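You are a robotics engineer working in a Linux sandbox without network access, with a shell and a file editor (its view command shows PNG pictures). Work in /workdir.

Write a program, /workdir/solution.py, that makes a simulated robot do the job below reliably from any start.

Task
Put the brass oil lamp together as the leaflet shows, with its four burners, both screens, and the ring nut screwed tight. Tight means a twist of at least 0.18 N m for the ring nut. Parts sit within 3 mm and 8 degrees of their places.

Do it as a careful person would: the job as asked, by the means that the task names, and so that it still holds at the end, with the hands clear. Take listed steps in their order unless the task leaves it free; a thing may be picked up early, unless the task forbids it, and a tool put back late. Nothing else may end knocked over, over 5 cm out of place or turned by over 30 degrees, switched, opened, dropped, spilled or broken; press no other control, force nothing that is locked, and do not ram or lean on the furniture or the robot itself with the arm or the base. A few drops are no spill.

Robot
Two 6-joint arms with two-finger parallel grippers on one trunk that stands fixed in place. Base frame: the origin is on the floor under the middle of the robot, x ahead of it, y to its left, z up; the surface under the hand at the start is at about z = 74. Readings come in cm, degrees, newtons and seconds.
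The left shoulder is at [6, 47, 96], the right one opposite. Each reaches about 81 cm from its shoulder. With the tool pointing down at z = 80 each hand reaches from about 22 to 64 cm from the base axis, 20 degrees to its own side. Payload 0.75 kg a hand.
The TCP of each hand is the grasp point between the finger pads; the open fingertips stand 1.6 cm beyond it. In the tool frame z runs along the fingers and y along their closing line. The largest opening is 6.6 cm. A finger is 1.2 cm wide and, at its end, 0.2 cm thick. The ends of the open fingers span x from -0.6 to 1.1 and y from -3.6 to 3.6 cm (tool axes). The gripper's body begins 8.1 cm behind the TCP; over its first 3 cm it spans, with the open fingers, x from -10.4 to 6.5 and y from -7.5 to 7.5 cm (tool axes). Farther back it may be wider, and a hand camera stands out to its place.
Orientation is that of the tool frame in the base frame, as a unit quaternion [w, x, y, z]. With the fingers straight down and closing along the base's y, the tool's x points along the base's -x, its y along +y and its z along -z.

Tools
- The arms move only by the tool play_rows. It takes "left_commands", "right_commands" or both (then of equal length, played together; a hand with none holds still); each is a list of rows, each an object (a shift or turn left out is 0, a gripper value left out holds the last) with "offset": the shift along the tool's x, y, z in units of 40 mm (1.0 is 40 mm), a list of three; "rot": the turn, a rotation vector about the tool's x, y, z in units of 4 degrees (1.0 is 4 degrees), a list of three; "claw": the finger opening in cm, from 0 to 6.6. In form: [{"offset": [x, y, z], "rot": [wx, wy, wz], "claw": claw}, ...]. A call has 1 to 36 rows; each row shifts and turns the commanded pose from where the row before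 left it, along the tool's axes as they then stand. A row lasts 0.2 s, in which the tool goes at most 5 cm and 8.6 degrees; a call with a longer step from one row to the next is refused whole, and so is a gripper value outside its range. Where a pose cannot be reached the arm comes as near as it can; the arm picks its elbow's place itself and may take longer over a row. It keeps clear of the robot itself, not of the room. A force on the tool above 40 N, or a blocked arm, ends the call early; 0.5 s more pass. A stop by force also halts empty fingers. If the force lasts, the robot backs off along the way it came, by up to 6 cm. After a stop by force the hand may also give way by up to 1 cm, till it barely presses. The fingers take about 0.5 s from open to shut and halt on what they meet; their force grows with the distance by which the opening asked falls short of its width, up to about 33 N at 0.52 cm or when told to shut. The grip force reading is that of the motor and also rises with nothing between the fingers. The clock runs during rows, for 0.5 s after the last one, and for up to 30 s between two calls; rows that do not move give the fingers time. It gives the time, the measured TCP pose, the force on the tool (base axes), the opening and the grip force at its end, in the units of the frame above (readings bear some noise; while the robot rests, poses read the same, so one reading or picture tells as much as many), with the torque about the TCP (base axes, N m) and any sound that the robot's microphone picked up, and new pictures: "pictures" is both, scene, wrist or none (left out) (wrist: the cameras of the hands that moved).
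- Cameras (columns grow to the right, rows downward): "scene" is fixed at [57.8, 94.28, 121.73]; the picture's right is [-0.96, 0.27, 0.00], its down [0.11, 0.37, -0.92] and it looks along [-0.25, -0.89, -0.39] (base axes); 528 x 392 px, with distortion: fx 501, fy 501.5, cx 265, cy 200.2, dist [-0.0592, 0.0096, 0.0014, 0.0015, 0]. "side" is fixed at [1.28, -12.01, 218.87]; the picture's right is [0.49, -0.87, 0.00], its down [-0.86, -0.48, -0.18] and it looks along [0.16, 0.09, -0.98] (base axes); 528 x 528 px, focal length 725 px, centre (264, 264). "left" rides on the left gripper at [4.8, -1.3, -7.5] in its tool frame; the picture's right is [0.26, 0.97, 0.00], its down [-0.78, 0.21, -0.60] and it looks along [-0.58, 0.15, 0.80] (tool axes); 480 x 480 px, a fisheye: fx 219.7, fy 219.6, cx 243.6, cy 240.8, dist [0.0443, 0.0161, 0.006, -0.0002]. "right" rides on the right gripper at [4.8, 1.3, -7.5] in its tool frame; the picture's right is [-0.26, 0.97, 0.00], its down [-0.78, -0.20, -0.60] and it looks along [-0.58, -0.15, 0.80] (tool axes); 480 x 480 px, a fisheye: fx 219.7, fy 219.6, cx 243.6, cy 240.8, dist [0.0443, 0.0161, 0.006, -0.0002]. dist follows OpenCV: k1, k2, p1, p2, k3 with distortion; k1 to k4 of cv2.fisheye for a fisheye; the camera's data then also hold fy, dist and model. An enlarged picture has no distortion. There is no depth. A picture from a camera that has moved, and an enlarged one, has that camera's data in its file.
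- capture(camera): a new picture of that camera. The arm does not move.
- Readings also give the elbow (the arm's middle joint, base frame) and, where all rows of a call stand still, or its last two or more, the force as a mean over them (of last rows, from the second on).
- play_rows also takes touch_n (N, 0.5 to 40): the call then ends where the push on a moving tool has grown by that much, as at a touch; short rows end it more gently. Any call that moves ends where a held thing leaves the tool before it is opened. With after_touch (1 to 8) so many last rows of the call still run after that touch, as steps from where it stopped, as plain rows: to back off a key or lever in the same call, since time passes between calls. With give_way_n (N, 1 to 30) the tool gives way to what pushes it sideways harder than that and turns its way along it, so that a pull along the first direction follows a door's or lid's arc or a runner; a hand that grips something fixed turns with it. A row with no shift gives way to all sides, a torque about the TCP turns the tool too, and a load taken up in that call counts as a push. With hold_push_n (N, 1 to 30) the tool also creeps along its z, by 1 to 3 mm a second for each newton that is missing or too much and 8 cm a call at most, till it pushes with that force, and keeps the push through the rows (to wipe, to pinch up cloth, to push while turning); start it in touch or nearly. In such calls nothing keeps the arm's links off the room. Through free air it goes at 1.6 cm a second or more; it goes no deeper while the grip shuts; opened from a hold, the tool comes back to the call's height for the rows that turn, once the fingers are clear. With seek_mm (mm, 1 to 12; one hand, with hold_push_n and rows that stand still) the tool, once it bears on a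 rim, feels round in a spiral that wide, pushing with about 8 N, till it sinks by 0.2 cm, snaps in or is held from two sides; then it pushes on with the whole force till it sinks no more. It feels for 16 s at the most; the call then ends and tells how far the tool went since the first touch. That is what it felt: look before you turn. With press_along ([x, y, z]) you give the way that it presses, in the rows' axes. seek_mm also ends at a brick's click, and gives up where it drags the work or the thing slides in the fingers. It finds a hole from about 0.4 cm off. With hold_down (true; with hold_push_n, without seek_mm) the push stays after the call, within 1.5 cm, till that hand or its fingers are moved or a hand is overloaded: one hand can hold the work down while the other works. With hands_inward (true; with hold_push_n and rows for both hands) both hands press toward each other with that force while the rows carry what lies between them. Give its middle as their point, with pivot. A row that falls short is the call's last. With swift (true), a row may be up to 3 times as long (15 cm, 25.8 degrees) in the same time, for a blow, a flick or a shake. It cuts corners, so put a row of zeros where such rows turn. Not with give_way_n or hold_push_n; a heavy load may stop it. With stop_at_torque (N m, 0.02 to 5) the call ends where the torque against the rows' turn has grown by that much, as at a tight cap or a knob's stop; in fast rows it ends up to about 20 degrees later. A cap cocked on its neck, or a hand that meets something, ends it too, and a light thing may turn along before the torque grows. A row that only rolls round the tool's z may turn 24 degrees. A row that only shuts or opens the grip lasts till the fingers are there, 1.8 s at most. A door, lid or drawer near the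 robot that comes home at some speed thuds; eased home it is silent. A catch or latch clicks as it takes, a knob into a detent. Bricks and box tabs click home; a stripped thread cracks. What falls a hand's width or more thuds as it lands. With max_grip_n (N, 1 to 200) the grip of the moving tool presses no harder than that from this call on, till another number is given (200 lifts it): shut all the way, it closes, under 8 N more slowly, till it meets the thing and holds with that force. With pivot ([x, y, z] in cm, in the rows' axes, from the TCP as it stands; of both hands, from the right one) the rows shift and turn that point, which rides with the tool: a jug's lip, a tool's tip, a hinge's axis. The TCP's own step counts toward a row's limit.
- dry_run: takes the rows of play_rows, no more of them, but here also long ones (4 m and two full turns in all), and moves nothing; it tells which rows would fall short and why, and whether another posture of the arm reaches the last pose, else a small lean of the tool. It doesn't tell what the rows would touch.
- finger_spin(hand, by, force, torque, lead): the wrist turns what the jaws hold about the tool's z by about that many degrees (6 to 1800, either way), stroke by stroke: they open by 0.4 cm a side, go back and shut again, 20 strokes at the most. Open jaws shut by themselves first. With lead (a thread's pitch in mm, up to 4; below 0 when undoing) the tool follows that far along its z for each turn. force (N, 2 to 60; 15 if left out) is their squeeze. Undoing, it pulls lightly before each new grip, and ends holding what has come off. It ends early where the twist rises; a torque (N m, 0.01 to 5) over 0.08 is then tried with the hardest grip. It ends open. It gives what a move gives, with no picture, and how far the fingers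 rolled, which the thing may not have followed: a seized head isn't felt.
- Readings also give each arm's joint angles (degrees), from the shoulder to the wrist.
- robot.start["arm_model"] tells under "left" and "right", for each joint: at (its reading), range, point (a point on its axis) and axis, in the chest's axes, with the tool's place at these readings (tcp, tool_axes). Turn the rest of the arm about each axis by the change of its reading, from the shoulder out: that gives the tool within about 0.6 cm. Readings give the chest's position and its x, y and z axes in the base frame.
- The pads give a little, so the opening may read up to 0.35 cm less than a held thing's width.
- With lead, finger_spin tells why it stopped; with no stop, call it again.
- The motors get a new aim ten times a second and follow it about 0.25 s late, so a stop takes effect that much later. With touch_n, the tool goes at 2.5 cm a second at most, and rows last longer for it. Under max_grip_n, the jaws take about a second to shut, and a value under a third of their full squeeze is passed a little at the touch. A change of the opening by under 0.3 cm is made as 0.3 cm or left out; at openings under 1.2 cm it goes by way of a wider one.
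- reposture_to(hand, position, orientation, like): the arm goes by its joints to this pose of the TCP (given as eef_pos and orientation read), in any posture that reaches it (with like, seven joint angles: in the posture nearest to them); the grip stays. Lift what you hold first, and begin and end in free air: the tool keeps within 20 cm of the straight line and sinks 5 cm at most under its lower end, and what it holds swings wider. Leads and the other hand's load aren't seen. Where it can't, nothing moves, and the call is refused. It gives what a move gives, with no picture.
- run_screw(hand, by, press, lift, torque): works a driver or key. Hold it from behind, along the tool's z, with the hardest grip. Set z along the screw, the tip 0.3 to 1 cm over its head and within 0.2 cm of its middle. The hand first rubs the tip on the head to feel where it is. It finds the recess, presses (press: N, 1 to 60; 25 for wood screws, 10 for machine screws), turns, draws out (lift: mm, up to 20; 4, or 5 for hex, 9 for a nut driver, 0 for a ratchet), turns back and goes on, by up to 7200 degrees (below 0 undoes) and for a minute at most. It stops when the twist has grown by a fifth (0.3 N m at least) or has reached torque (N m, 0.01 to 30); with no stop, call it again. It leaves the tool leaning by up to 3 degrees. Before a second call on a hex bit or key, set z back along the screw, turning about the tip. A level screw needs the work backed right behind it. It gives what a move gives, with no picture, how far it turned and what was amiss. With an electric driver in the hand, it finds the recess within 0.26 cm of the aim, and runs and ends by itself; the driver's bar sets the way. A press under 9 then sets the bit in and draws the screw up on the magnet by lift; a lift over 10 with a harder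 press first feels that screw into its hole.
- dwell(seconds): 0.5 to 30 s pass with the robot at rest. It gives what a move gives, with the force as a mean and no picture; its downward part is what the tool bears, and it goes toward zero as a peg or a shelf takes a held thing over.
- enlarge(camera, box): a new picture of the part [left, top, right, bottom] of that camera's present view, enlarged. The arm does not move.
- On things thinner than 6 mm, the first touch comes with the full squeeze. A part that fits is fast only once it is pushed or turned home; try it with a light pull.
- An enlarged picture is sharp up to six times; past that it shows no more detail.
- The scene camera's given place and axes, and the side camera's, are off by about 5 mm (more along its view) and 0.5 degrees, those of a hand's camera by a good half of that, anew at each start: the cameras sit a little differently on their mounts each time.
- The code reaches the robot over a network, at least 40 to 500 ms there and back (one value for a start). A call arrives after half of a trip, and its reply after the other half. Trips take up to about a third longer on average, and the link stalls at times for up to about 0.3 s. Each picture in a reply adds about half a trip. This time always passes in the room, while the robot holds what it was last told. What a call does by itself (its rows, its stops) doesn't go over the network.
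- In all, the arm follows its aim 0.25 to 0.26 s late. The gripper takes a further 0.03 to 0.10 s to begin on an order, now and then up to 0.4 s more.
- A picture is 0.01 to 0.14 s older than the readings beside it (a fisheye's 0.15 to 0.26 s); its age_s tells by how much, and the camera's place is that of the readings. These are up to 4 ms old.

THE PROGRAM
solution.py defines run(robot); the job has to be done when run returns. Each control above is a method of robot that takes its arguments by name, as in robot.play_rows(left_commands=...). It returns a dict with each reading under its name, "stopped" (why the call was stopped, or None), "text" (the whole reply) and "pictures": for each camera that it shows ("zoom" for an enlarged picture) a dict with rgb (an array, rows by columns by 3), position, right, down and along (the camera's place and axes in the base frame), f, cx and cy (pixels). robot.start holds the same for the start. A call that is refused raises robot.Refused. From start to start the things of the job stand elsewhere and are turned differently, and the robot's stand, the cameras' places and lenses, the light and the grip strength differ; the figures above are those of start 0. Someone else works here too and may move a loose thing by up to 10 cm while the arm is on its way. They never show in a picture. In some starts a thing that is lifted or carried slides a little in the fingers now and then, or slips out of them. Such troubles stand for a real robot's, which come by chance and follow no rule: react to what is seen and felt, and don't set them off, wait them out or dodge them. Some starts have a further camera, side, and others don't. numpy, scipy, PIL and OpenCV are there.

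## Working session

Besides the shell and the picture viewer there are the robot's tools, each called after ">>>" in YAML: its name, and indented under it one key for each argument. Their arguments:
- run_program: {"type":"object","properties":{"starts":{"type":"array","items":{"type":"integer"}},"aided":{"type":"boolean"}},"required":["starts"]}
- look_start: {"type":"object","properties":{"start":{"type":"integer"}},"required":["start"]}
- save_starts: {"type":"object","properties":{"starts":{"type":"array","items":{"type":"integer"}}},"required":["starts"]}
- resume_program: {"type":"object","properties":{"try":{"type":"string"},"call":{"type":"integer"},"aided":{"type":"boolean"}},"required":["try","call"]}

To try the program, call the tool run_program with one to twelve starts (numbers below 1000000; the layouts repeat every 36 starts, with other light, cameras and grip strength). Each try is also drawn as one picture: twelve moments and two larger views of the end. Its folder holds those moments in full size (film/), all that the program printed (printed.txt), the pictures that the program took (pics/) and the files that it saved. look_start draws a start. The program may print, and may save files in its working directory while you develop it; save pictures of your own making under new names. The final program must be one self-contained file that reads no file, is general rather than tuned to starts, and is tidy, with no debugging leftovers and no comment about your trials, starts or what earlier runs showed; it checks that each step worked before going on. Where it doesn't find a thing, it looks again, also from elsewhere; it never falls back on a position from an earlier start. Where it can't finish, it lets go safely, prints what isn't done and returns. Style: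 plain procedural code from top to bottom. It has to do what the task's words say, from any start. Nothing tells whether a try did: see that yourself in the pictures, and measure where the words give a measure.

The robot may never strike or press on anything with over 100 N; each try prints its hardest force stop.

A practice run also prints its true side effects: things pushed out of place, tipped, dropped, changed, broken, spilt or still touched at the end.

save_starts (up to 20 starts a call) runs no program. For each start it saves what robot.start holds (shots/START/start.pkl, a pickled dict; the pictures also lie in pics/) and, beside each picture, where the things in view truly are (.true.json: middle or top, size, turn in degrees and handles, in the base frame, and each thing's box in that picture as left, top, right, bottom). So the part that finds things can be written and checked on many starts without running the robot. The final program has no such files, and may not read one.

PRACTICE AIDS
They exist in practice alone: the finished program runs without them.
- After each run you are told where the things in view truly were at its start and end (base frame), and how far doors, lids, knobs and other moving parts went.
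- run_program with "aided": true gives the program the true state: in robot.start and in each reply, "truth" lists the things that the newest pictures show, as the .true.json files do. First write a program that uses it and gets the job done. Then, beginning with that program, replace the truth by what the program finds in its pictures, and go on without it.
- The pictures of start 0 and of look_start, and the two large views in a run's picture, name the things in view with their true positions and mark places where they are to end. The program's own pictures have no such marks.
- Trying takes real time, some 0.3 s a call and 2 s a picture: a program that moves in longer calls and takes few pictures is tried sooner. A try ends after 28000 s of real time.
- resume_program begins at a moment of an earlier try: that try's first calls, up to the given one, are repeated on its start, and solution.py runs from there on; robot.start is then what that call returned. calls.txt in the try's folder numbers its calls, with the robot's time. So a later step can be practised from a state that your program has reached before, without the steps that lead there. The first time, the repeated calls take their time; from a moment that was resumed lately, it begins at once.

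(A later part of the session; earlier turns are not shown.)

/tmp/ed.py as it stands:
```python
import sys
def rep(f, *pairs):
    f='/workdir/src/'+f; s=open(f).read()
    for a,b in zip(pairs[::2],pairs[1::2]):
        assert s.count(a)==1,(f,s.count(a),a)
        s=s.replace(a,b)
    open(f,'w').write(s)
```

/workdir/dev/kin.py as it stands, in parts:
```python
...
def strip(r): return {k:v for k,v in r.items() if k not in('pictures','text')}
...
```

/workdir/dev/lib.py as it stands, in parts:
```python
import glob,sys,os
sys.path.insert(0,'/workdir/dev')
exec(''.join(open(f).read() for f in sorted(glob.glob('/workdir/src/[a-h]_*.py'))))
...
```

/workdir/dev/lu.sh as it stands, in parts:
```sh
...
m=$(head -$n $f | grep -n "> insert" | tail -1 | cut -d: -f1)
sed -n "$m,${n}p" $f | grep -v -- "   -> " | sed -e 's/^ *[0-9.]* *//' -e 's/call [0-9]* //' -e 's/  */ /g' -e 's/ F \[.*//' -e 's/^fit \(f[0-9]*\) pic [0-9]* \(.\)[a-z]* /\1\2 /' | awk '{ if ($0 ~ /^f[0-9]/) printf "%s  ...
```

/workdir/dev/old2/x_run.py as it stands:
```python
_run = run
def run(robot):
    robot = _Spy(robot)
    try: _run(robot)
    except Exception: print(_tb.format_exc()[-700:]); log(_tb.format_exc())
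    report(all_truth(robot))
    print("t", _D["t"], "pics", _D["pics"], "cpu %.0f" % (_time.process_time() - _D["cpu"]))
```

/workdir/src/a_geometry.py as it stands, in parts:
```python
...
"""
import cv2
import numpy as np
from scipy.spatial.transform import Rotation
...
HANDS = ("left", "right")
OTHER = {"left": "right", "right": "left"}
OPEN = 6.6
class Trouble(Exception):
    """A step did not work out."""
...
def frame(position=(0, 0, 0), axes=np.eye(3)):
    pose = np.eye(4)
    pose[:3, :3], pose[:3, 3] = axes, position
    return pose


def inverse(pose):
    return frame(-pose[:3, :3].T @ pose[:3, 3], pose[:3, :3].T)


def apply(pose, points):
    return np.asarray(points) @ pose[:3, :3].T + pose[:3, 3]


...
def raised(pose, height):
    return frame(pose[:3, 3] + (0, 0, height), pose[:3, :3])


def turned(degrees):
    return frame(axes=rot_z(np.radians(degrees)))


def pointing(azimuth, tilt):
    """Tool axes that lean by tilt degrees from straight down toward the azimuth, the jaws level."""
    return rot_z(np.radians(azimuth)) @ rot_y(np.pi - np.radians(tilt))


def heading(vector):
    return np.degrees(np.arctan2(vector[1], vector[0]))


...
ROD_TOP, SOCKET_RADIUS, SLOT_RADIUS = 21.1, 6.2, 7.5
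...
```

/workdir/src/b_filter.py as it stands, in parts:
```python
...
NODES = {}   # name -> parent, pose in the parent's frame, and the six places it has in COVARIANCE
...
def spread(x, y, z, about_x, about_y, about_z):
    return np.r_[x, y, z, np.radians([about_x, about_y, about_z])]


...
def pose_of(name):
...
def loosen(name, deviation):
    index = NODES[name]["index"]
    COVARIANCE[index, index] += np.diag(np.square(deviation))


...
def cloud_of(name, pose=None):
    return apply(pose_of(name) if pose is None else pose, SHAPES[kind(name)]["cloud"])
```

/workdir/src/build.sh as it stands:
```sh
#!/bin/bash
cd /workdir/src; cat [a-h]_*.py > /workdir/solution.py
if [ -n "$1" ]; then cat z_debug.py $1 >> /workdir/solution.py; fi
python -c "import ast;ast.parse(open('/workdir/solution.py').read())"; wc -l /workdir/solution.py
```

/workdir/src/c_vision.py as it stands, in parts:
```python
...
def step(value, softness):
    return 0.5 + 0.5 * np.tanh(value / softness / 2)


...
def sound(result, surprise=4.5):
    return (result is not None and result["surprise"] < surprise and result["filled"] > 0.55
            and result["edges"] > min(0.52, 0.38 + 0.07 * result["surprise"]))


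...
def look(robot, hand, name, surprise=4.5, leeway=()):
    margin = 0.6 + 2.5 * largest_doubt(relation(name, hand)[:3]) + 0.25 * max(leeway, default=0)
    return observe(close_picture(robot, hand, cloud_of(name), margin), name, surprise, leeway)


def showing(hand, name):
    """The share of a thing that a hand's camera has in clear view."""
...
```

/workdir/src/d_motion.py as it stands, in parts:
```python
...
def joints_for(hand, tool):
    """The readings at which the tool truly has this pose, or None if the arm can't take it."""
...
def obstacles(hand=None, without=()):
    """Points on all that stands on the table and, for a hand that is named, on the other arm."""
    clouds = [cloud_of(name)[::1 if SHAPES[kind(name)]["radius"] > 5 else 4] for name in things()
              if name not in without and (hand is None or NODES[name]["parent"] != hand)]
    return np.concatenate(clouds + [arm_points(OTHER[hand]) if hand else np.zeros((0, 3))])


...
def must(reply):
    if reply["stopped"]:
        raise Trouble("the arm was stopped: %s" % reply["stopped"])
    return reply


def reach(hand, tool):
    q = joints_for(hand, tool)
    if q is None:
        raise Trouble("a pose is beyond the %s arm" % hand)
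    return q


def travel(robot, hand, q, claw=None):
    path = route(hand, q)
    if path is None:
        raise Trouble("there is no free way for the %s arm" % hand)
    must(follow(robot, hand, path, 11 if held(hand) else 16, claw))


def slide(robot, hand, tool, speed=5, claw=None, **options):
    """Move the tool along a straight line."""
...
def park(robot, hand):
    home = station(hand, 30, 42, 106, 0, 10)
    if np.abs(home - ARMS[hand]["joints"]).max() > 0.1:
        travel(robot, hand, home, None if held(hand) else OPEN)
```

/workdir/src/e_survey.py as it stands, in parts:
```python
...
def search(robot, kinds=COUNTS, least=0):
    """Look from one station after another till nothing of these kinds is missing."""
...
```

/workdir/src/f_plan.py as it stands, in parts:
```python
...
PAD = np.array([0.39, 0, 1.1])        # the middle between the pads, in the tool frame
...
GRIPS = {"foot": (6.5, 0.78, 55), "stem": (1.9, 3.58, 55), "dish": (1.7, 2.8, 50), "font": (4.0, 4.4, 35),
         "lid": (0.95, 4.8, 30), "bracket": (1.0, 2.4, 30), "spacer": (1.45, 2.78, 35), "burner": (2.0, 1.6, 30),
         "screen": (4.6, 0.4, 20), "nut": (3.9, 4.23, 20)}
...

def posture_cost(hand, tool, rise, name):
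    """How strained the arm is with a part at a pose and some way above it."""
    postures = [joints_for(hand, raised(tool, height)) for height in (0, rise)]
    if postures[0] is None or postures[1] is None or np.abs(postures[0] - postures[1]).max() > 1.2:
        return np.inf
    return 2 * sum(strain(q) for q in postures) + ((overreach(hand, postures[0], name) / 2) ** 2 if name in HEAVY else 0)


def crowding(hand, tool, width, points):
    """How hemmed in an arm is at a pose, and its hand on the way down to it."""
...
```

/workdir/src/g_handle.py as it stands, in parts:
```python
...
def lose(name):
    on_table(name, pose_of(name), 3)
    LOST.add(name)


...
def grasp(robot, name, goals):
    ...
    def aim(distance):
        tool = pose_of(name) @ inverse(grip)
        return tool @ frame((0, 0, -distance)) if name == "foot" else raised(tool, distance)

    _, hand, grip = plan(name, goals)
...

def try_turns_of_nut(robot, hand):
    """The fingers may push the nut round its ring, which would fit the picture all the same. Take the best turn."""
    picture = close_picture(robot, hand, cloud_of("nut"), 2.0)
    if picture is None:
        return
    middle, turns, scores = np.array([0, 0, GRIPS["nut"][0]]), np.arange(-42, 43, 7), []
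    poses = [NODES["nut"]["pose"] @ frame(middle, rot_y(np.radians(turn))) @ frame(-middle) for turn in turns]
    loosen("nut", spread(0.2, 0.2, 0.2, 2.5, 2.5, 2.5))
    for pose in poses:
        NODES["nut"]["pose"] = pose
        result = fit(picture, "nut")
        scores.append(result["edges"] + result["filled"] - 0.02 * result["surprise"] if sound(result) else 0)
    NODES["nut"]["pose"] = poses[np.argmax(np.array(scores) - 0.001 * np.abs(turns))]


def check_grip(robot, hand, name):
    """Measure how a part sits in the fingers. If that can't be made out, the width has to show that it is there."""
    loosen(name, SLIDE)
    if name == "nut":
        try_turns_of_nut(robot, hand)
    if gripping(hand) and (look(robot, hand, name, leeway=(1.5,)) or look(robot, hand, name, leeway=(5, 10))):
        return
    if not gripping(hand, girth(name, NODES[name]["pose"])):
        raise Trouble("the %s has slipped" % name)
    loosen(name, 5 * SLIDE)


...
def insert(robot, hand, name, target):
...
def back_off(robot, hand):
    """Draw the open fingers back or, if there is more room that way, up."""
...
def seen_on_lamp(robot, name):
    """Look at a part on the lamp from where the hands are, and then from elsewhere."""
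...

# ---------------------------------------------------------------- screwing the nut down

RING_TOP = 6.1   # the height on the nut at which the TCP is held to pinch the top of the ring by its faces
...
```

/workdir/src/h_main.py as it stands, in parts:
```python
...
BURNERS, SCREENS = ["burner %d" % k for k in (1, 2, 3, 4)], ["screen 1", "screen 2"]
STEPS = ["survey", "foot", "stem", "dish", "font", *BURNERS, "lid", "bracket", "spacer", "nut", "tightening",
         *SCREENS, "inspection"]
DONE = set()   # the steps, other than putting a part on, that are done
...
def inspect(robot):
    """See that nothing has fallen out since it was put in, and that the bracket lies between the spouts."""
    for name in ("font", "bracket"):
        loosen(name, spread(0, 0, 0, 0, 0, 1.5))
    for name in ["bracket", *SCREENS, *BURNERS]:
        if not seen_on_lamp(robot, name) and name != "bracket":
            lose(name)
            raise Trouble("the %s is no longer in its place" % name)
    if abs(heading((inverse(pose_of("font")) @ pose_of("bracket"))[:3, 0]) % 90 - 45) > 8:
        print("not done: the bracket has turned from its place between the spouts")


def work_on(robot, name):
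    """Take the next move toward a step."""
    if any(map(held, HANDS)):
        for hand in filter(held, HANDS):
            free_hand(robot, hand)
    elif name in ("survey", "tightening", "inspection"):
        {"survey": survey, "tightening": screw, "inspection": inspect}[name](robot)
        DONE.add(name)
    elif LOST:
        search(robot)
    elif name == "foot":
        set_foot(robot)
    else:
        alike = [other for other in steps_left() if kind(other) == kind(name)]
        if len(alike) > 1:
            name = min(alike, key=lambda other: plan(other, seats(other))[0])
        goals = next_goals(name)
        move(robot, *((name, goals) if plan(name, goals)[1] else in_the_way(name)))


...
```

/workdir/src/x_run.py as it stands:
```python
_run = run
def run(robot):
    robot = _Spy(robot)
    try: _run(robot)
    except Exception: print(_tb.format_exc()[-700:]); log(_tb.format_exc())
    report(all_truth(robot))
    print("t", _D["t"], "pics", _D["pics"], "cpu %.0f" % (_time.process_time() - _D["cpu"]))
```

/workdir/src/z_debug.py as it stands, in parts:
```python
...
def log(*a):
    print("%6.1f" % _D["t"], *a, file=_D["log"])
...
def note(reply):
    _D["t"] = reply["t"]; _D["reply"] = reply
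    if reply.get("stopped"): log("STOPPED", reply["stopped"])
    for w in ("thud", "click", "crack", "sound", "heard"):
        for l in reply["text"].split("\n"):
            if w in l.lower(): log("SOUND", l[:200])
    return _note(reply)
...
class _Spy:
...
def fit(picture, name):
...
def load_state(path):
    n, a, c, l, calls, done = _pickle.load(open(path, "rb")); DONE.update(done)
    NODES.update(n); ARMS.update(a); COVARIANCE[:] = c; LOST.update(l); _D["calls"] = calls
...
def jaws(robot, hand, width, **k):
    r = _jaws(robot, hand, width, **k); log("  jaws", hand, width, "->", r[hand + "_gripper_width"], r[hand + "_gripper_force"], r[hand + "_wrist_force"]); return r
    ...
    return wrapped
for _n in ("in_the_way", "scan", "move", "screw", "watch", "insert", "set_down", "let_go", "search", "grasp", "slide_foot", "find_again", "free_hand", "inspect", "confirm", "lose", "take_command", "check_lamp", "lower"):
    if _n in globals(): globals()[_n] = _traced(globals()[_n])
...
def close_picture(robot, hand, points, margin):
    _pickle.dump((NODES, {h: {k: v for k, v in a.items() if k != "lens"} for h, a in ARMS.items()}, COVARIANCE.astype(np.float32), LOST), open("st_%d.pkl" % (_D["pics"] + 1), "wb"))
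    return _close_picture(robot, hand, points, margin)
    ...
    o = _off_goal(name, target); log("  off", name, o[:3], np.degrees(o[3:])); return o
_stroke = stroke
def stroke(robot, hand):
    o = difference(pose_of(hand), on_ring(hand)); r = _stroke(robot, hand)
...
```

>>> resume_program:
  try: "036_start52"
  call: 639
  aided: true

```text
start 52: the program ran to its end; ended at 1428 s after 117 calls; force stops 0; side effects: none; picture: runs/039_start52/film.png
truly, at the start (base frame, cm): lamp foot middle [39.2, 9.0, 84.5], turned -101.0 degrees; baluster stem middle [41.9, -11.6, 76.2], turned -93.0 degrees; drip dish middle [40.1, 35.5, 75.2], turned -23.0 degrees; oil font middle [58.6, 12.6, 76.1], turned -65.0 degrees; wick burner middle [50.0, -0.9, 75.6], turned 57.0 degrees; wick burner middle [58.5, -12.4, 75.6], turned 161.0 degrees; wick burner middle [39.2, -37.2, 75.6], turned 90.0 degrees; wick burner middle [47.7, -9.2, 75.6], turned -79.0 degrees; copper lid middle [59.4, 34.1, 74.9], turned -81.0 degrees; screen bracket middle [52.0, -40.4, 74.7], turned -29.0 degrees; ball spacer middle [34.4, -34.2, 75.4], turned -3.0 degrees; green screen middle [55.8, -21.7, 78.2], turned -98.0 degrees; green screen middle [55.0, -27.6, 78.2], turned -98.0 degrees; ring nut middle [58.5, -4.6, 74.9], turned 132.0 degrees; burner holder middle [49.8, -23.6, 74.8], turned -98.0 degrees
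truly, at the end (base frame, cm): lamp foot middle [34.6, -5.2, 84.5], turned -101.0 degrees; baluster stem middle [34.6, -5.2, 78.8], turned -123.0 degrees; drip dish middle [34.6, -5.3, 82.3], turned -9.0 degrees; oil font middle [34.5, -5.3, 85.6], turned -104.0 degrees; wick burner middle [39.9, -2.1, 87.1], turned 73.0 degrees; wick burner middle [29.2, -8.4, 87.1], turned -170.0 degrees; wick burner middle [37.7, -10.6, 87.1], turned 165.0 degrees; wick burner middle [31.4, 0.0, 87.1], turned -153.0 degrees; copper lid middle [34.6, -5.2, 88.6], turned -127.0 degrees; screen bracket middle [34.6, -5.2, 90.2], turned -9.0 degrees; ball spacer middle [34.6, -5.2, 92.3], turned 61.0 degrees; green screen middle [55.8, -21.7, 78.2], turned -98.0 degrees; green screen middle [55.0, -27.6, 78.2], turned -98.0 degrees; ring nut middle [34.5, -5.2, 96.7], turned 159.0 degrees; burner holder middle [49.8, -23.6, 74.8], turned -98.0 degrees
start [(-100.0, 0), (-8.0, 0), (-103.0, 0), (-126.0, 0), (-7.0, 0), (63.0, 0)] [34.6, -5.2]
0.64 [(-100.0, 0), (-8.0, 0), (-104.0, 0), (-127.0, 0), (-8.0, 0), (62.0, 0)] [34.6, -5.2]
0.58 [(-100.0, 0), (-8.0, 0), (-104.0, 0), (-127.0, 0), (-8.0, 0), (62.0, 0)] [34.6, -5.2]
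0.51 [(-100.0, 0), (-8.0, 0), (-104.0, 0), (-127.0, 0), (-8.0, 0), (62.0, 0)] [34.6, -5.2]
0.47 [(-100.0, 0), (-8.0, 0), (-104.0, 0), (-127.0, 0), (-8.0, 0), (62.0, 0)] [34.6, -5.2]
0.40 [(-100.0, 0), (-8.0, 0), (-104.0, 0), (-127.0, 0), (-8.0, 0), (62.0, 0)] [34.6, -5.2]
0.35 [(-101.0, 0), (-8.0, 0), (-104.0, 0), (-127.0, 0), (-8.0, 0), (62.0, 0)] [34.6, -5.2]
0.29 [(-101.0, 0), (-8.0, 0), (-104.0, 0), (-127.0, 0), (-8.0, 0), (62.0, 0)] [34.6, -5.2]
0.23 [(-101.0, 0), (-8.0, 0), (-104.0, 0), (-127.0, 0), (-8.0, 0), (62.0, 0)] [34.6, -5.2]
0.18 [(-101.0, 0), (-8.0, 0), (-104.0, 0), (-127.0, 0), (-8.0, 0), (62.0, 0)] [34.6, -5.2]
0.14 [(-101.0, 0), (-8.0, 0), (-104.0, 0), (-127.0, 0), (-9.0, 0), (62.0, 0)] [34.6, -5.2]
0.06 [(-101.0, 0), (-8.0, 0), (-104.0, 0), (-127.0, 0), (-9.0, 0), (62.0, 0)] [34.6, -5.2]
-0.01 [(-101.0, 0), (-8.0, 0), (-104.0, 0), (-127.0, 0), (-9.0, 0), (62.0, 0)] [34.6, -5.2]
-0.10 [(-101.0, 0), (-9.0, 0), (-104.0, 0), (-127.0, 0), (-9.0, 0), (61.0, 0)] [34.6, -5.2]
end [(-101.0, 0), (-9.0, 0), (-104.0, 0), (-127.0, 0), (-9.0, 0), (61.0, 0)] [34.6, -5.2]
```

```bash
cd /workdir; sed -n '/work_on bracket/,/work_on tightening/p' runs/036_start52/log.txt | grep -E "== |move (left|right)|jaws|-> bracket|> (watch|let_go|lower)" | sed -e 's/call [0-9]* //' -e 's/ moved .* yaw/ yaw/' -e 's/ tilt [0-9]* err.*//' -e 's/miss.* F/F/' -e 's/  */ /g' | awk '$1>975' | cut -c1-100 | grep -v "work_on" | head -70
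```

```text
 978.2 move right [34.74 -5.22 96.54] az -15 tilt 9 F [1.9, 2.4, 2.2] w 2.34
 978.2 -> bracket at [34.55 -5.17 94.41] yaw -13.0
 978.2 -> bracket at [34.55 -5.16 94.41] yaw -13.0
 982.1 move right [34.73 -5.19 95.88] az -14 tilt 10 F [0.9, 3.0, 3.4] w 2.34
 982.1 -> bracket at [34.56 -5.14 93.73] yaw -13.0
 982.1 -> bracket at [34.56 -5.14 93.73] yaw -13.0
 987.4 move right [34.8 -5.24 91.72] az -16 tilt 10 F [1.7, 3.4, 4.2] w 2.34
 987.4 -> bracket at [34.63 -5.22 89.63] yaw -13.0
 987.4 -> bracket at [34.62 -5.22 89.63] yaw -13.0
 987.4 > let_go right bracket
 990.9 jaws right 3.4 -> 3.44 0.1 [-3.3, -6.6, 0.1]
 993.5 move right [34.16 -5.01 95.62] az -16 tilt 10 F [-0.1, -1.7, -6.6] w 3.44
 993.5 -> bracket at [34.62 -5.23 89.46] yaw -13.0
 993.5 -> bracket at [34.64 -5.22 89.45] yaw -13.0
1003.6 move left [ 30.15 42.14 105.93] az -0 tilt 10 F [7.9, -0.6, 3.7] w 6.56
1009.2 move right [ 34.43 -33.97 83.69] az 68 tilt 0 F [2.6, 1.1, 5.3] w 4.74
1013.2 move right [ 34.42 -34.15 81.08] az -70 tilt 0 F [2.9, 1.1, 5.7] w 4.74
1015.5 move right [ 34.4 -34.08 79.08] az -46 tilt 0 F [2.5, 1.7, 5.3] w 4.74
1018.0 move right [ 34.39 -34.11 77.52] az 141 tilt 0 F [2.0, 0.9, 5.0] w 4.74
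1020.4 move right [ 34.41 -34.15 76.96] az 29 tilt 0 F [2.9, 0.9, 4.8] w 4.74
1021.7 move right [ 34.38 -34.14 76.49] az -178 tilt 0 F [-5.9, -3.0, 4.0] w 4.74
1023.5 jaws right 0 -> 2.69 32.6 [-4.1, -3.2, 5.1]
1026.4 move right [ 34.35 -33.82 80.52] az 96 tilt 0 F [0.4, -0.1, -9.4] w 2.69
1032.8 move right [ 34.79 -4.84 100.65] az -83 tilt 1 F [-8.5, -13.0, -5.4] w 2.69
1032.8 > watch left False
1041.7 move left [19.97 -4.08 98.91] az -0 tilt 55 F [-0.4, -3.2, 4.2] w 6.56
1041.7 -> bracket at [34.66 -5.26 89.46] yaw -13.0
1041.7 -> bracket at [34.65 -5.25 89.46] yaw -13.0
1041.7 -> bracket at [34.64 -5.26 89.46] yaw -13.0
1048.2 move right [34.75 -4.74 99.03] az -69 tilt 0 F [12.4, 20.0, 4.5] w 2.69
1048.2 -> bracket at [34.64 -5.26 89.46] yaw -13.0
1048.2 -> bracket at [34.64 -5.26 89.46] yaw -13.0
1052.1 move right [34.67 -4.74 98.4 ] az -57 tilt 0 F [9.5, 14.1, 2.3] w 2.69
1052.1 -> bracket at [34.64 -5.26 89.46] yaw -13.0
1052.1 -> bracket at [34.64 -5.26 89.46] yaw -13.0
1055.7 move right [34.6 -4.75 97.89] az -68 tilt 0 F [11.9, 19.1, 2.4] w 2.69
1055.7 -> bracket at [34.64 -5.26 89.46] yaw -13.0
1055.7 -> bracket at [34.64 -5.26 89.46] yaw -13.0
1055.7 > lower right spacer
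1059.8 move right [34.58 -4.89 96.96] az -52 tilt 0 F [4.9, 8.2, 3.3] w 2.69
1059.8 -> bracket at [34.64 -5.26 89.46] yaw -13.0
1059.8 -> bracket at [34.64 -5.26 89.46] yaw -13.0
1063.9 move right [34.65 -4.87 95.9 ] az -52 tilt 1 F [1.5, 4.8, 5.0] w 2.69
1063.9 -> bracket at [34.64 -5.26 89.45] yaw -13.0
1063.9 -> bracket at [34.65 -5.26 89.46] yaw -13.0
1068.5 move right [34.59 -4.86 93.39] az -90 tilt 1 F [2.4, 3.8, 6.0] w 2.69
1068.5 -> bracket at [34.65 -5.26 89.46] yaw -13.0
1068.5 -> bracket at [34.65 -5.26 89.46] yaw -13.0
1068.5 > let_go right spacer
1072.1 jaws right 3.78 -> 3.78 0.1 [1.8, 3.1, 4.1]
1074.7 move right [34.57 -4.79 97.25] az -104 tilt 0 F [-1.5, -1.4, -7.2] w 3.78
1088.2 move left [ 29.97 41.83 105.94] az 1 tilt 10 F [7.8, -1.2, 4.5] w 6.56
1094.1 move right [59.04 -4.68 82.83] az 16 tilt 30 F [-17.2, -17.7, 0.9] w 6.27
1098.3 move right [59.15 -4.63 80.28] az 17 tilt 31 F [5.2, 5.3, 2.3] w 6.27
1100.2 move right [59.21 -4.58 78.47] az 17 tilt 31 F [-7.8, -9.0, 4.5] w 6.27
1103.0 move right [59.18 -4.66 76.72] az 16 tilt 30 F [-16.4, -15.8, 4.7] w 6.27
1105.2 move right [59.21 -4.53 76.45] az 17 tilt 31 F [4.9, 6.0, 2.3] w 6.27
1106.7 move right [59.1 -4.62 75.91] az 17 tilt 30 F [-14.1, -13.8, 5.7] w 6.27
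1108.6 jaws right 0 -> 4.03 33.0 [-15.5, -15.4, 5.8]
1111.4 move right [59.08 -4.58 79.85] az 17 tilt 30 F [6.9, 6.1, -7.0] w 4.03
1129.1 move right [ 35.18 -6.24 101.46] az 102 tilt 128 F [-7.2, -6.7, 4.7] w 4.03
1129.1 > watch left False
1137.1 move left [ 27.8 0.23 100.44] az -30 tilt 40 F [-2.7, 10.5, -1.8] w 6.56
1143.4 move right [35.18 -6.25 99.97] az 102 tilt 128 F [-7.4, -7.2, 5.6] w 4.03
1147.1 move right [35.14 -6.21 99.5 ] az 103 tilt 128 F [-5.4, -4.7, 5.6] w 4.03
1150.5 move right [35.09 -6.21 99.13] az 103 tilt 128 F [-7.0, -6.2, 7.5] w 4.03
1150.5 > lower right nut
1154.7 move right [35.02 -6.21 97.94] az 103 tilt 128 F [-5.2, -3.8, 4.7] w 4.03
1157.9 move right [35.04 -6.22 97.8 ] az 103 tilt 128 F [-5.3, -2.2, 5.1] w 4.03
1157.9 > let_go right nut
```

```bash
cd /workdir/src; python - <<'E'
import sys; sys.path.insert(0,'/workdir/dev')
from ed import rep
s=open('g_handle.py').read()
a=s.index('def try_turns_of_nut'); b=s.index('def check_grip')
s=s[:a]+'''def try_turns(robot, hand, name, middle, rotate):
    """Turn a part about a middle to where it fits a picture best. A plain fit only mends a few degrees."""
    picture, turns, scores = close_picture(robot, hand, cloud_of(name), 2.0), np.arange(-42, 43, 7), []
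    if picture is None:
        return
    poses = [NODES[name]["pose"] @ frame(middle, rotate(np.radians(turn))) @ inverse(frame(middle)) for turn in turns]
    for pose in poses:
        NODES[name]["pose"] = pose
        result = fit(picture, name)
        scores.append(result["edges"] + result["filled"] - 0.02 * result["surprise"] if sound(result) else 0)
    NODES[name]["pose"] = poses[np.argmax(np.array(scores) - 0.001 * np.abs(turns))]


'''+s[b:]
open('g_handle.py','w').write(s)
rep('g_handle.py','''    if name == "nut":
        try_turns_of_nut(robot, hand)
''','''    if name == "nut":   # the fingers may have pushed it round its ring
        loosen(name, spread(0.2, 0.2, 0.2, 2.5, 2.5, 2.5))
        try_turns(robot, hand, name, (0, 0, GRIPS[name][0]), rot_y)
''','''# ---------------------------------------------------------------- screwing the nut down
''','''# ---------------------------------------------------------------- setting the bracket straight

def bracket_askew(robot):
    """Measure by how many degrees the bracket is turned from its place between the spouts."""
    for name in ("font", "bracket"):
        loosen(name, spread(0, 0, 0, 0, 0, 3))
        if not seen_on_lamp(robot, name):
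            eye = max(HANDS, key=lambda hand: showing(hand, name))
            try_turns(robot, eye, name, (0, 0, 0), rot_z)
            look(robot, eye, name)
    return heading((inverse(pose_of("font")) @ pose_of("bracket"))[:3, 0]) % 90 - 45


def draw_bracket(robot, degrees):
    """Turn the bracket a little, by shutting the fingers round the place where one of its ends is to be."""
    def aim(end, axes):
        return frame(apply(pose_of("bracket") @ turned(degrees + end), (SLOT_RADIUS, 0, 0.8)) - axes @ PAD, axes)

    along, points, best = heading(pose_of("bracket")[:3, 0]) + degrees, obstacles(without=["bracket"]), (np.inf,) * 4
    for hand, end, side, tilt in product(HANDS, (0, 180), (0, 180), range(-40, 41, 10)):
        axes = pointing(along + side, tilt)
        cost = posture_cost(hand, aim(end, axes), 4, None) + (tilt / 30) ** 2
        if cost < best[0]:
            best = min(best, (cost + crowding(hand, aim(end, axes), OPEN, points), hand, end, axes), key=lambda e: e[0])
    cost, hand, end, axes = best
    if cost == np.inf:
        return
    park(robot, OTHER[hand])
    travel(robot, hand, reach(hand, raised(aim(end, axes), 4)), OPEN)
    for height in (2, 0.7, 0):
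        look(robot, hand, "bracket", leeway=(2,))
        must(slide(robot, hand, raised(aim(end, axes), height)))
    for width in (0, OPEN):
        jaws(robot, hand, width)
    NODES["bracket"]["pose"] = NODES["bracket"]["pose"] @ turned(degrees)
    back_off(robot, hand)


def straighten(robot):
    """The bracket turns at a touch, so see that it is still in its place before the nut clamps it."""
    askew = bracket_askew(robot)
    for _ in range(5):
        if abs(askew) > 3:
            draw_bracket(robot, -np.clip(askew, -12, 12))
            askew = bracket_askew(robot)
    if abs(askew) > 7:
        raise Trouble("the bracket stays askew")


# ---------------------------------------------------------------- screwing the nut down
''')
rep('a_geometry.py','''import cv2
''','''from itertools import product

import cv2
''')
rep('h_main.py','''"lid", "bracket", "spacer", "nut", "tightening",
         *SCREENS, "inspection"]''','''"lid", "bracket", "spacer", "nut", "straightening",
         "tightening", *SCREENS, "inspection"]''','''    for name in ("font", "bracket"):
        loosen(name, spread(0, 0, 0, 0, 0, 1.5))
    for name in ["bracket", *SCREENS, *BURNERS]:
        if not seen_on_lamp(robot, name) and name != "bracket":
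            lose(name)
            raise Trouble("the %s is no longer in its place" % name)
    if abs(heading((inverse(pose_of("font")) @ pose_of("bracket"))[:3, 0]) % 90 - 45) > 8:
        print("not done: the bracket has turned from its place between the spouts")
''','''    if abs(bracket_askew(robot)) > 8:
        print("not done: the bracket has turned from its place between the spouts")
    for name in SCREENS + BURNERS:
        if not seen_on_lamp(robot, name):
            lose(name)
            raise Trouble("the %s is no longer in its place" % name)
''','''    """Take the next move toward a step."""
''','''    """Take the next move toward a step."""
    chores = {"survey": survey, "straightening": straighten, "tightening": screw, "inspection": inspect}
''','''    elif name in ("survey", "tightening", "inspection"):
        {"survey": survey, "tightening": screw, "inspection": inspect}[name](robot)
''','''    elif name in chores:
        chores[name](robot)
''')
rep('f_plan.py','''def posture_cost(''','''def short_of(name, tool, distance):
    """Where the tool is some way before its grip: above it or, for the foot's tall rod, drawn back."""
    return tool @ frame((0, 0, -distance)) if name == "foot" else raised(tool, distance)


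def posture_cost(''','''    postures = [joints_for(hand, raised(tool, height)) for height in (0, rise)]
''','''    postures = [joints_for(hand, short_of(name, tool, distance)) for distance in (0, rise)]
''')
rep('g_handle.py','''        tool = pose_of(name) @ inverse(grip)
        return tool @ frame((0, 0, -distance)) if name == "foot" else raised(tool, distance)
''','''        return short_of(name, pose_of(name) @ inverse(grip), distance)
''')
rep('z_debug.py','"check_lamp", "lower")','"check_lamp", "lower", "draw_bracket")','''_stroke = stroke
''','''_bracket_askew = bracket_askew
def bracket_askew(robot):
    r = _bracket_askew(robot); log("  askew %.1f" % r); return r
_stroke = stroke
''')
E
cat > x_res.py <<'E'
def _yw(robot, tag):
    t = {x["name"]: x for x in robot.capture(camera="scene").get("truth") or []}
    print(tag, [(t[k]["yaw"], t[k]["tilt"]) for k in ("lamp foot", "oil font", "screen bracket", "ring nut") if k in t], t["lamp foot"]["centre"][:2])
def run(robot):
    robot = _Spy(robot)
    load_state("/workdir/runs/036_start52/state_15tightening.pkl")
    note(robot.start); _yw(robot, "start")
    try:
        straighten(robot); _yw(robot, "straight")
        keep = NODES["bracket"]["pose"].copy()
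        for k in range(2): draw_bracket(robot, 12)
        _yw(robot, "turned"); NODES["bracket"]["pose"] = keep
        for h in HANDS: park(robot, h)
        straighten(robot); _yw(robot, "straight")
    except Exception: print(_tb.format_exc()[-700:]); log(_tb.format_exc())
E
./build.sh x_res.py
```

```text
2198 /workdir/solution.py
```

>>> resume_program:
  try: "036_start52"
  call: 639
  aided: true

```text
start 52: the program ran to its end; ended at 1315 s after 77 calls; force stops 0; side effects: none; picture: runs/040_start52/film.png
truly, at the start (base frame, cm): lamp foot middle [39.2, 9.0, 84.5], turned -101.0 degrees; baluster stem middle [41.9, -11.6, 76.2], turned -93.0 degrees; drip dish middle [40.1, 35.5, 75.2], turned -23.0 degrees; oil font middle [58.6, 12.6, 76.1], turned -65.0 degrees; wick burner middle [50.0, -0.9, 75.6], turned 57.0 degrees; wick burner middle [58.5, -12.4, 75.6], turned 161.0 degrees; wick burner middle [39.2, -37.2, 75.6], turned 90.0 degrees; wick burner middle [47.7, -9.2, 75.6], turned -79.0 degrees; copper lid middle [59.4, 34.1, 74.9], turned -81.0 degrees; screen bracket middle [52.0, -40.4, 74.7], turned -29.0 degrees; ball spacer middle [34.4, -34.2, 75.4], turned -3.0 degrees; green screen middle [55.8, -21.7, 78.2], turned -98.0 degrees; green screen middle [55.0, -27.6, 78.2], turned -98.0 degrees; ring nut middle [58.5, -4.6, 74.9], turned 132.0 degrees; burner holder middle [49.8, -23.6, 74.8], turned -98.0 degrees
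truly, at the end (base frame, cm): lamp foot middle [34.6, -5.2, 84.5], turned -100.0 degrees; baluster stem middle [34.6, -5.2, 78.8], turned -122.0 degrees; drip dish middle [34.6, -5.2, 82.3], turned -8.0 degrees; oil font middle [34.5, -5.2, 85.6], turned -103.0 degrees; wick burner middle [39.9, -2.0, 87.1], turned 73.0 degrees; wick burner middle [29.2, -8.4, 87.1], turned -170.0 degrees; wick burner middle [37.8, -10.5, 87.1], turned 166.0 degrees; wick burner middle [31.3, 0.0, 87.1], turned -152.0 degrees; copper lid middle [34.6, -5.2, 88.6], turned -126.0 degrees; screen bracket middle [34.6, -5.2, 90.2], turned -11.0 degrees; ball spacer middle [34.6, -5.2, 92.3], turned 60.0 degrees; green screen middle [55.8, -21.7, 78.2], turned -98.0 degrees; green screen middle [55.0, -27.6, 78.2], turned -98.0 degrees; ring nut middle [34.5, -5.2, 97.5], turned -149.0 degrees; burner holder middle [49.8, -23.6, 74.8], turned -98.0 degrees
start [(-100.0, 0), (-103.0, 0), (-7.0, 0), (-149.0, 0)] [34.6, -5.2]
straight [(-100.0, 0), (-103.0, 0), (-12.0, 0), (-149.0, 0)] [34.6, -5.2]
turned [(-100.0, 0), (-103.0, 0), (12.0, 0), (-149.0, 0)] [34.6, -5.2]
straight [(-100.0, 0), (-103.0, 0), (-11.0, 0), (-149.0, 0)] [34.6, -5.2]
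```

```bash
cd /workdir; grep -E "askew|> draw|> watch|jaws| font: | bracket: " runs/040_start52/log.txt | sed -e 's/  */ /g' -e 's/fit f[0-9]* pic [0-9]* //' -e 's/^ *[0-9.]* //' -e 's/ \[.*//' | tr '\n' '|' | cut -c1-2600
```

```text
left font: e0.71 f0.99 s0.9 n101|left bracket: e0.47 f0.94 s1.5 n197 BAD|left bracket: e0.55 f0.97 s1.4 n199|right bracket: e0.61 f0.82 s1.5 n203|askew 4.1|> draw_bracket -4.101551210415948|left bracket: e0.75 f1.00 s1.8 n177|left bracket: e0.74 f0.99 s0.9 n211|left bracket: e0.73 f0.99 s0.8 n238|jaws left 0 -> 2.37 32.9|jaws left 6.6 -> 6.59 0.0|left font: e0.74 f0.98 s0.7 n113|left bracket: e0.75 f0.99 s1.4 n222|askew 1.6|> draw_bracket 12|right bracket: e0.74 f0.98 s0.6 n203|right bracket: e0.73 f0.98 s0.5 n231|right bracket: e0.70 f0.98 s0.5 n241|jaws right 0 -> 2.37 32.9|jaws right 6.6 -> 6.58 0.1|> draw_bracket 12|right bracket: e0.72 f0.99 s0.3 n202|right bracket: e0.71 f0.99 s0.7 n222|right bracket: e0.70 f0.98 s0.5 n241|jaws right 0 -> 2.37 33.1|jaws right 6.6 -> 6.59 0.1|> watch left|left font: e0.67 f0.99 s0.4 n144|left bracket: e0.33 f0.82 s0.4 n215 BAD|left bracket: e0.35 f0.83 s0.6 n225 BAD|> watch left|left bracket: e0.41 f0.82 s0.6 n206 BAD|left bracket: e0.39 f0.82 s0.4 n204 BAD|> watch right|right bracket: e0.18 f0.28 s1.2 n226 BAD|right bracket: e0.22 f0.41 s3.1 n247 BAD|right bracket: e0.16 f0.10 s0.7 n221 BAD|right bracket: e0.16 f0.10 s1.0 n227 BAD|right bracket: e0.15 f0.10 s1.2 n243 BAD|right bracket: e0.15 f0.12 s1.1 n243 BAD|right bracket: e0.18 f0.16 s0.7 n244 BAD|right bracket: e0.17 f0.17 s1.4 n228 BAD|right bracket: e0.19 f0.27 s1.7 n224 BAD|right bracket: e0.22 f0.45 s1.0 n225 BAD|right bracket: e0.35 f0.68 s0.9 n216 BAD|right bracket: e0.75 f0.93 s1.1 n194|right bracket: e0.72 f0.95 s1.2 n207|right bracket: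 e0.43 f0.80 s0.5 n164|right bracket: e0.44 f0.81 s0.7 n145|right bracket: e0.72 f0.92 s1.3 n259|askew 25.8|> draw_bracket -12.0|right bracket: e0.72 f0.95 s0.8 n275|right bracket: e0.72 f0.94 s0.6 n302|right bracket: e0.71 f0.94 s0.5 n208|jaws right 0 -> 2.37 33.3|jaws right 6.6 -> 6.58 0.0|right font: e0.74 f0.99 s1.2 n116|right bracket: e0.74 f1.00 s1.1 n215|askew 14.1|> draw_bracket -12.0|left bracket: e0.74 f0.99 s1.3 n208|left bracket: e0.73 f0.95 s0.8 n247|left bracket: e0.71 f0.90 s0.7 n256|jaws left 0 -> 2.37 33.2|jaws left 6.6 -> 6.58 0.0|left font: e0.72 f0.98 s0.5 n164|left bracket: e0.74 f0.99 s0.8 n217|askew 2.9|
```

```bash
cd /workdir; python - <<'E'
import glob,re
n=0
for f in sorted(glob.glob('runs/02[5-9]_*/log.txt')+glob.glob('runs/03[0-8]_*/log.txt')):
    L=open(f).read().split('\n'); name=None; t0=0
    if not L[0].strip().startswith('0.0'): continue
    n+=1
    for i,l in enumerate(L):
        if '> grasp' in l: name=l.split('grasp ')[1]
        if 'jaws' in l and ' 0 ->' in l: t0=float(l[:6])
        if 'STOPPED' in l and 'left the tool' in l:
            mv=next(x for x in L[i:] if ' move ' in x and 'call' in x); z=re.search(r'\[([^\]]*)\]',mv)[1].split()[2]
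            nxt=next((x for x in L[i:] if '-> '+name in x and 'true' in x),'')
            m=re.search(r'true \[([^\]]*)\] yaw \S+ tilt (\S+)',nxt)
            print(f[5:16],name,'dt %.0f'%(float(l[:6])-t0),'z',z,m and (m[1].split(', ')[2],m[2]))
print(n)
E
```

```text
026_start0/ bracket dt 6 z 87.21 None
027_start13 stem dt 6 z 94.14 None
027_start14 dish dt 7 z 101.23 ('75.2', '0')
031_start17 lid dt 2 z 80.51 ('74.9', '0')
036_start49 dish dt 3 z 80.94 ('75.2', '0')
036_start49 lid dt 5 z 85.6 ('74.9', '0')
036_start50 font dt 8 z 103.98 ('76.1', '0')
036_start53 lid dt 3 z 80.5 ('74.9', '0')
036_start54 bracket dt 2 z 79.77 ('74.7', '0')
036_start54 bracket dt 2 z 80.04 ('74.7', '0')
038_start58 nut dt 2 z 79.55 ('74.9', '102')
038_start65 dish dt 2 z 79.93 ('75.2', '0')
038_start66 bracket dt 2 z 79.18 ('74.7', '0')
67
```

```bash
cd /workdir/src; ./build.sh x_run.py; cp -r /workdir/src /workdir/dev/old3; rm -rf /workdir/runs/0[01]*_start*/pics /workdir/runs/02[0-5]_start*/pics
```

```text
2190 /workdir/solution.py
```

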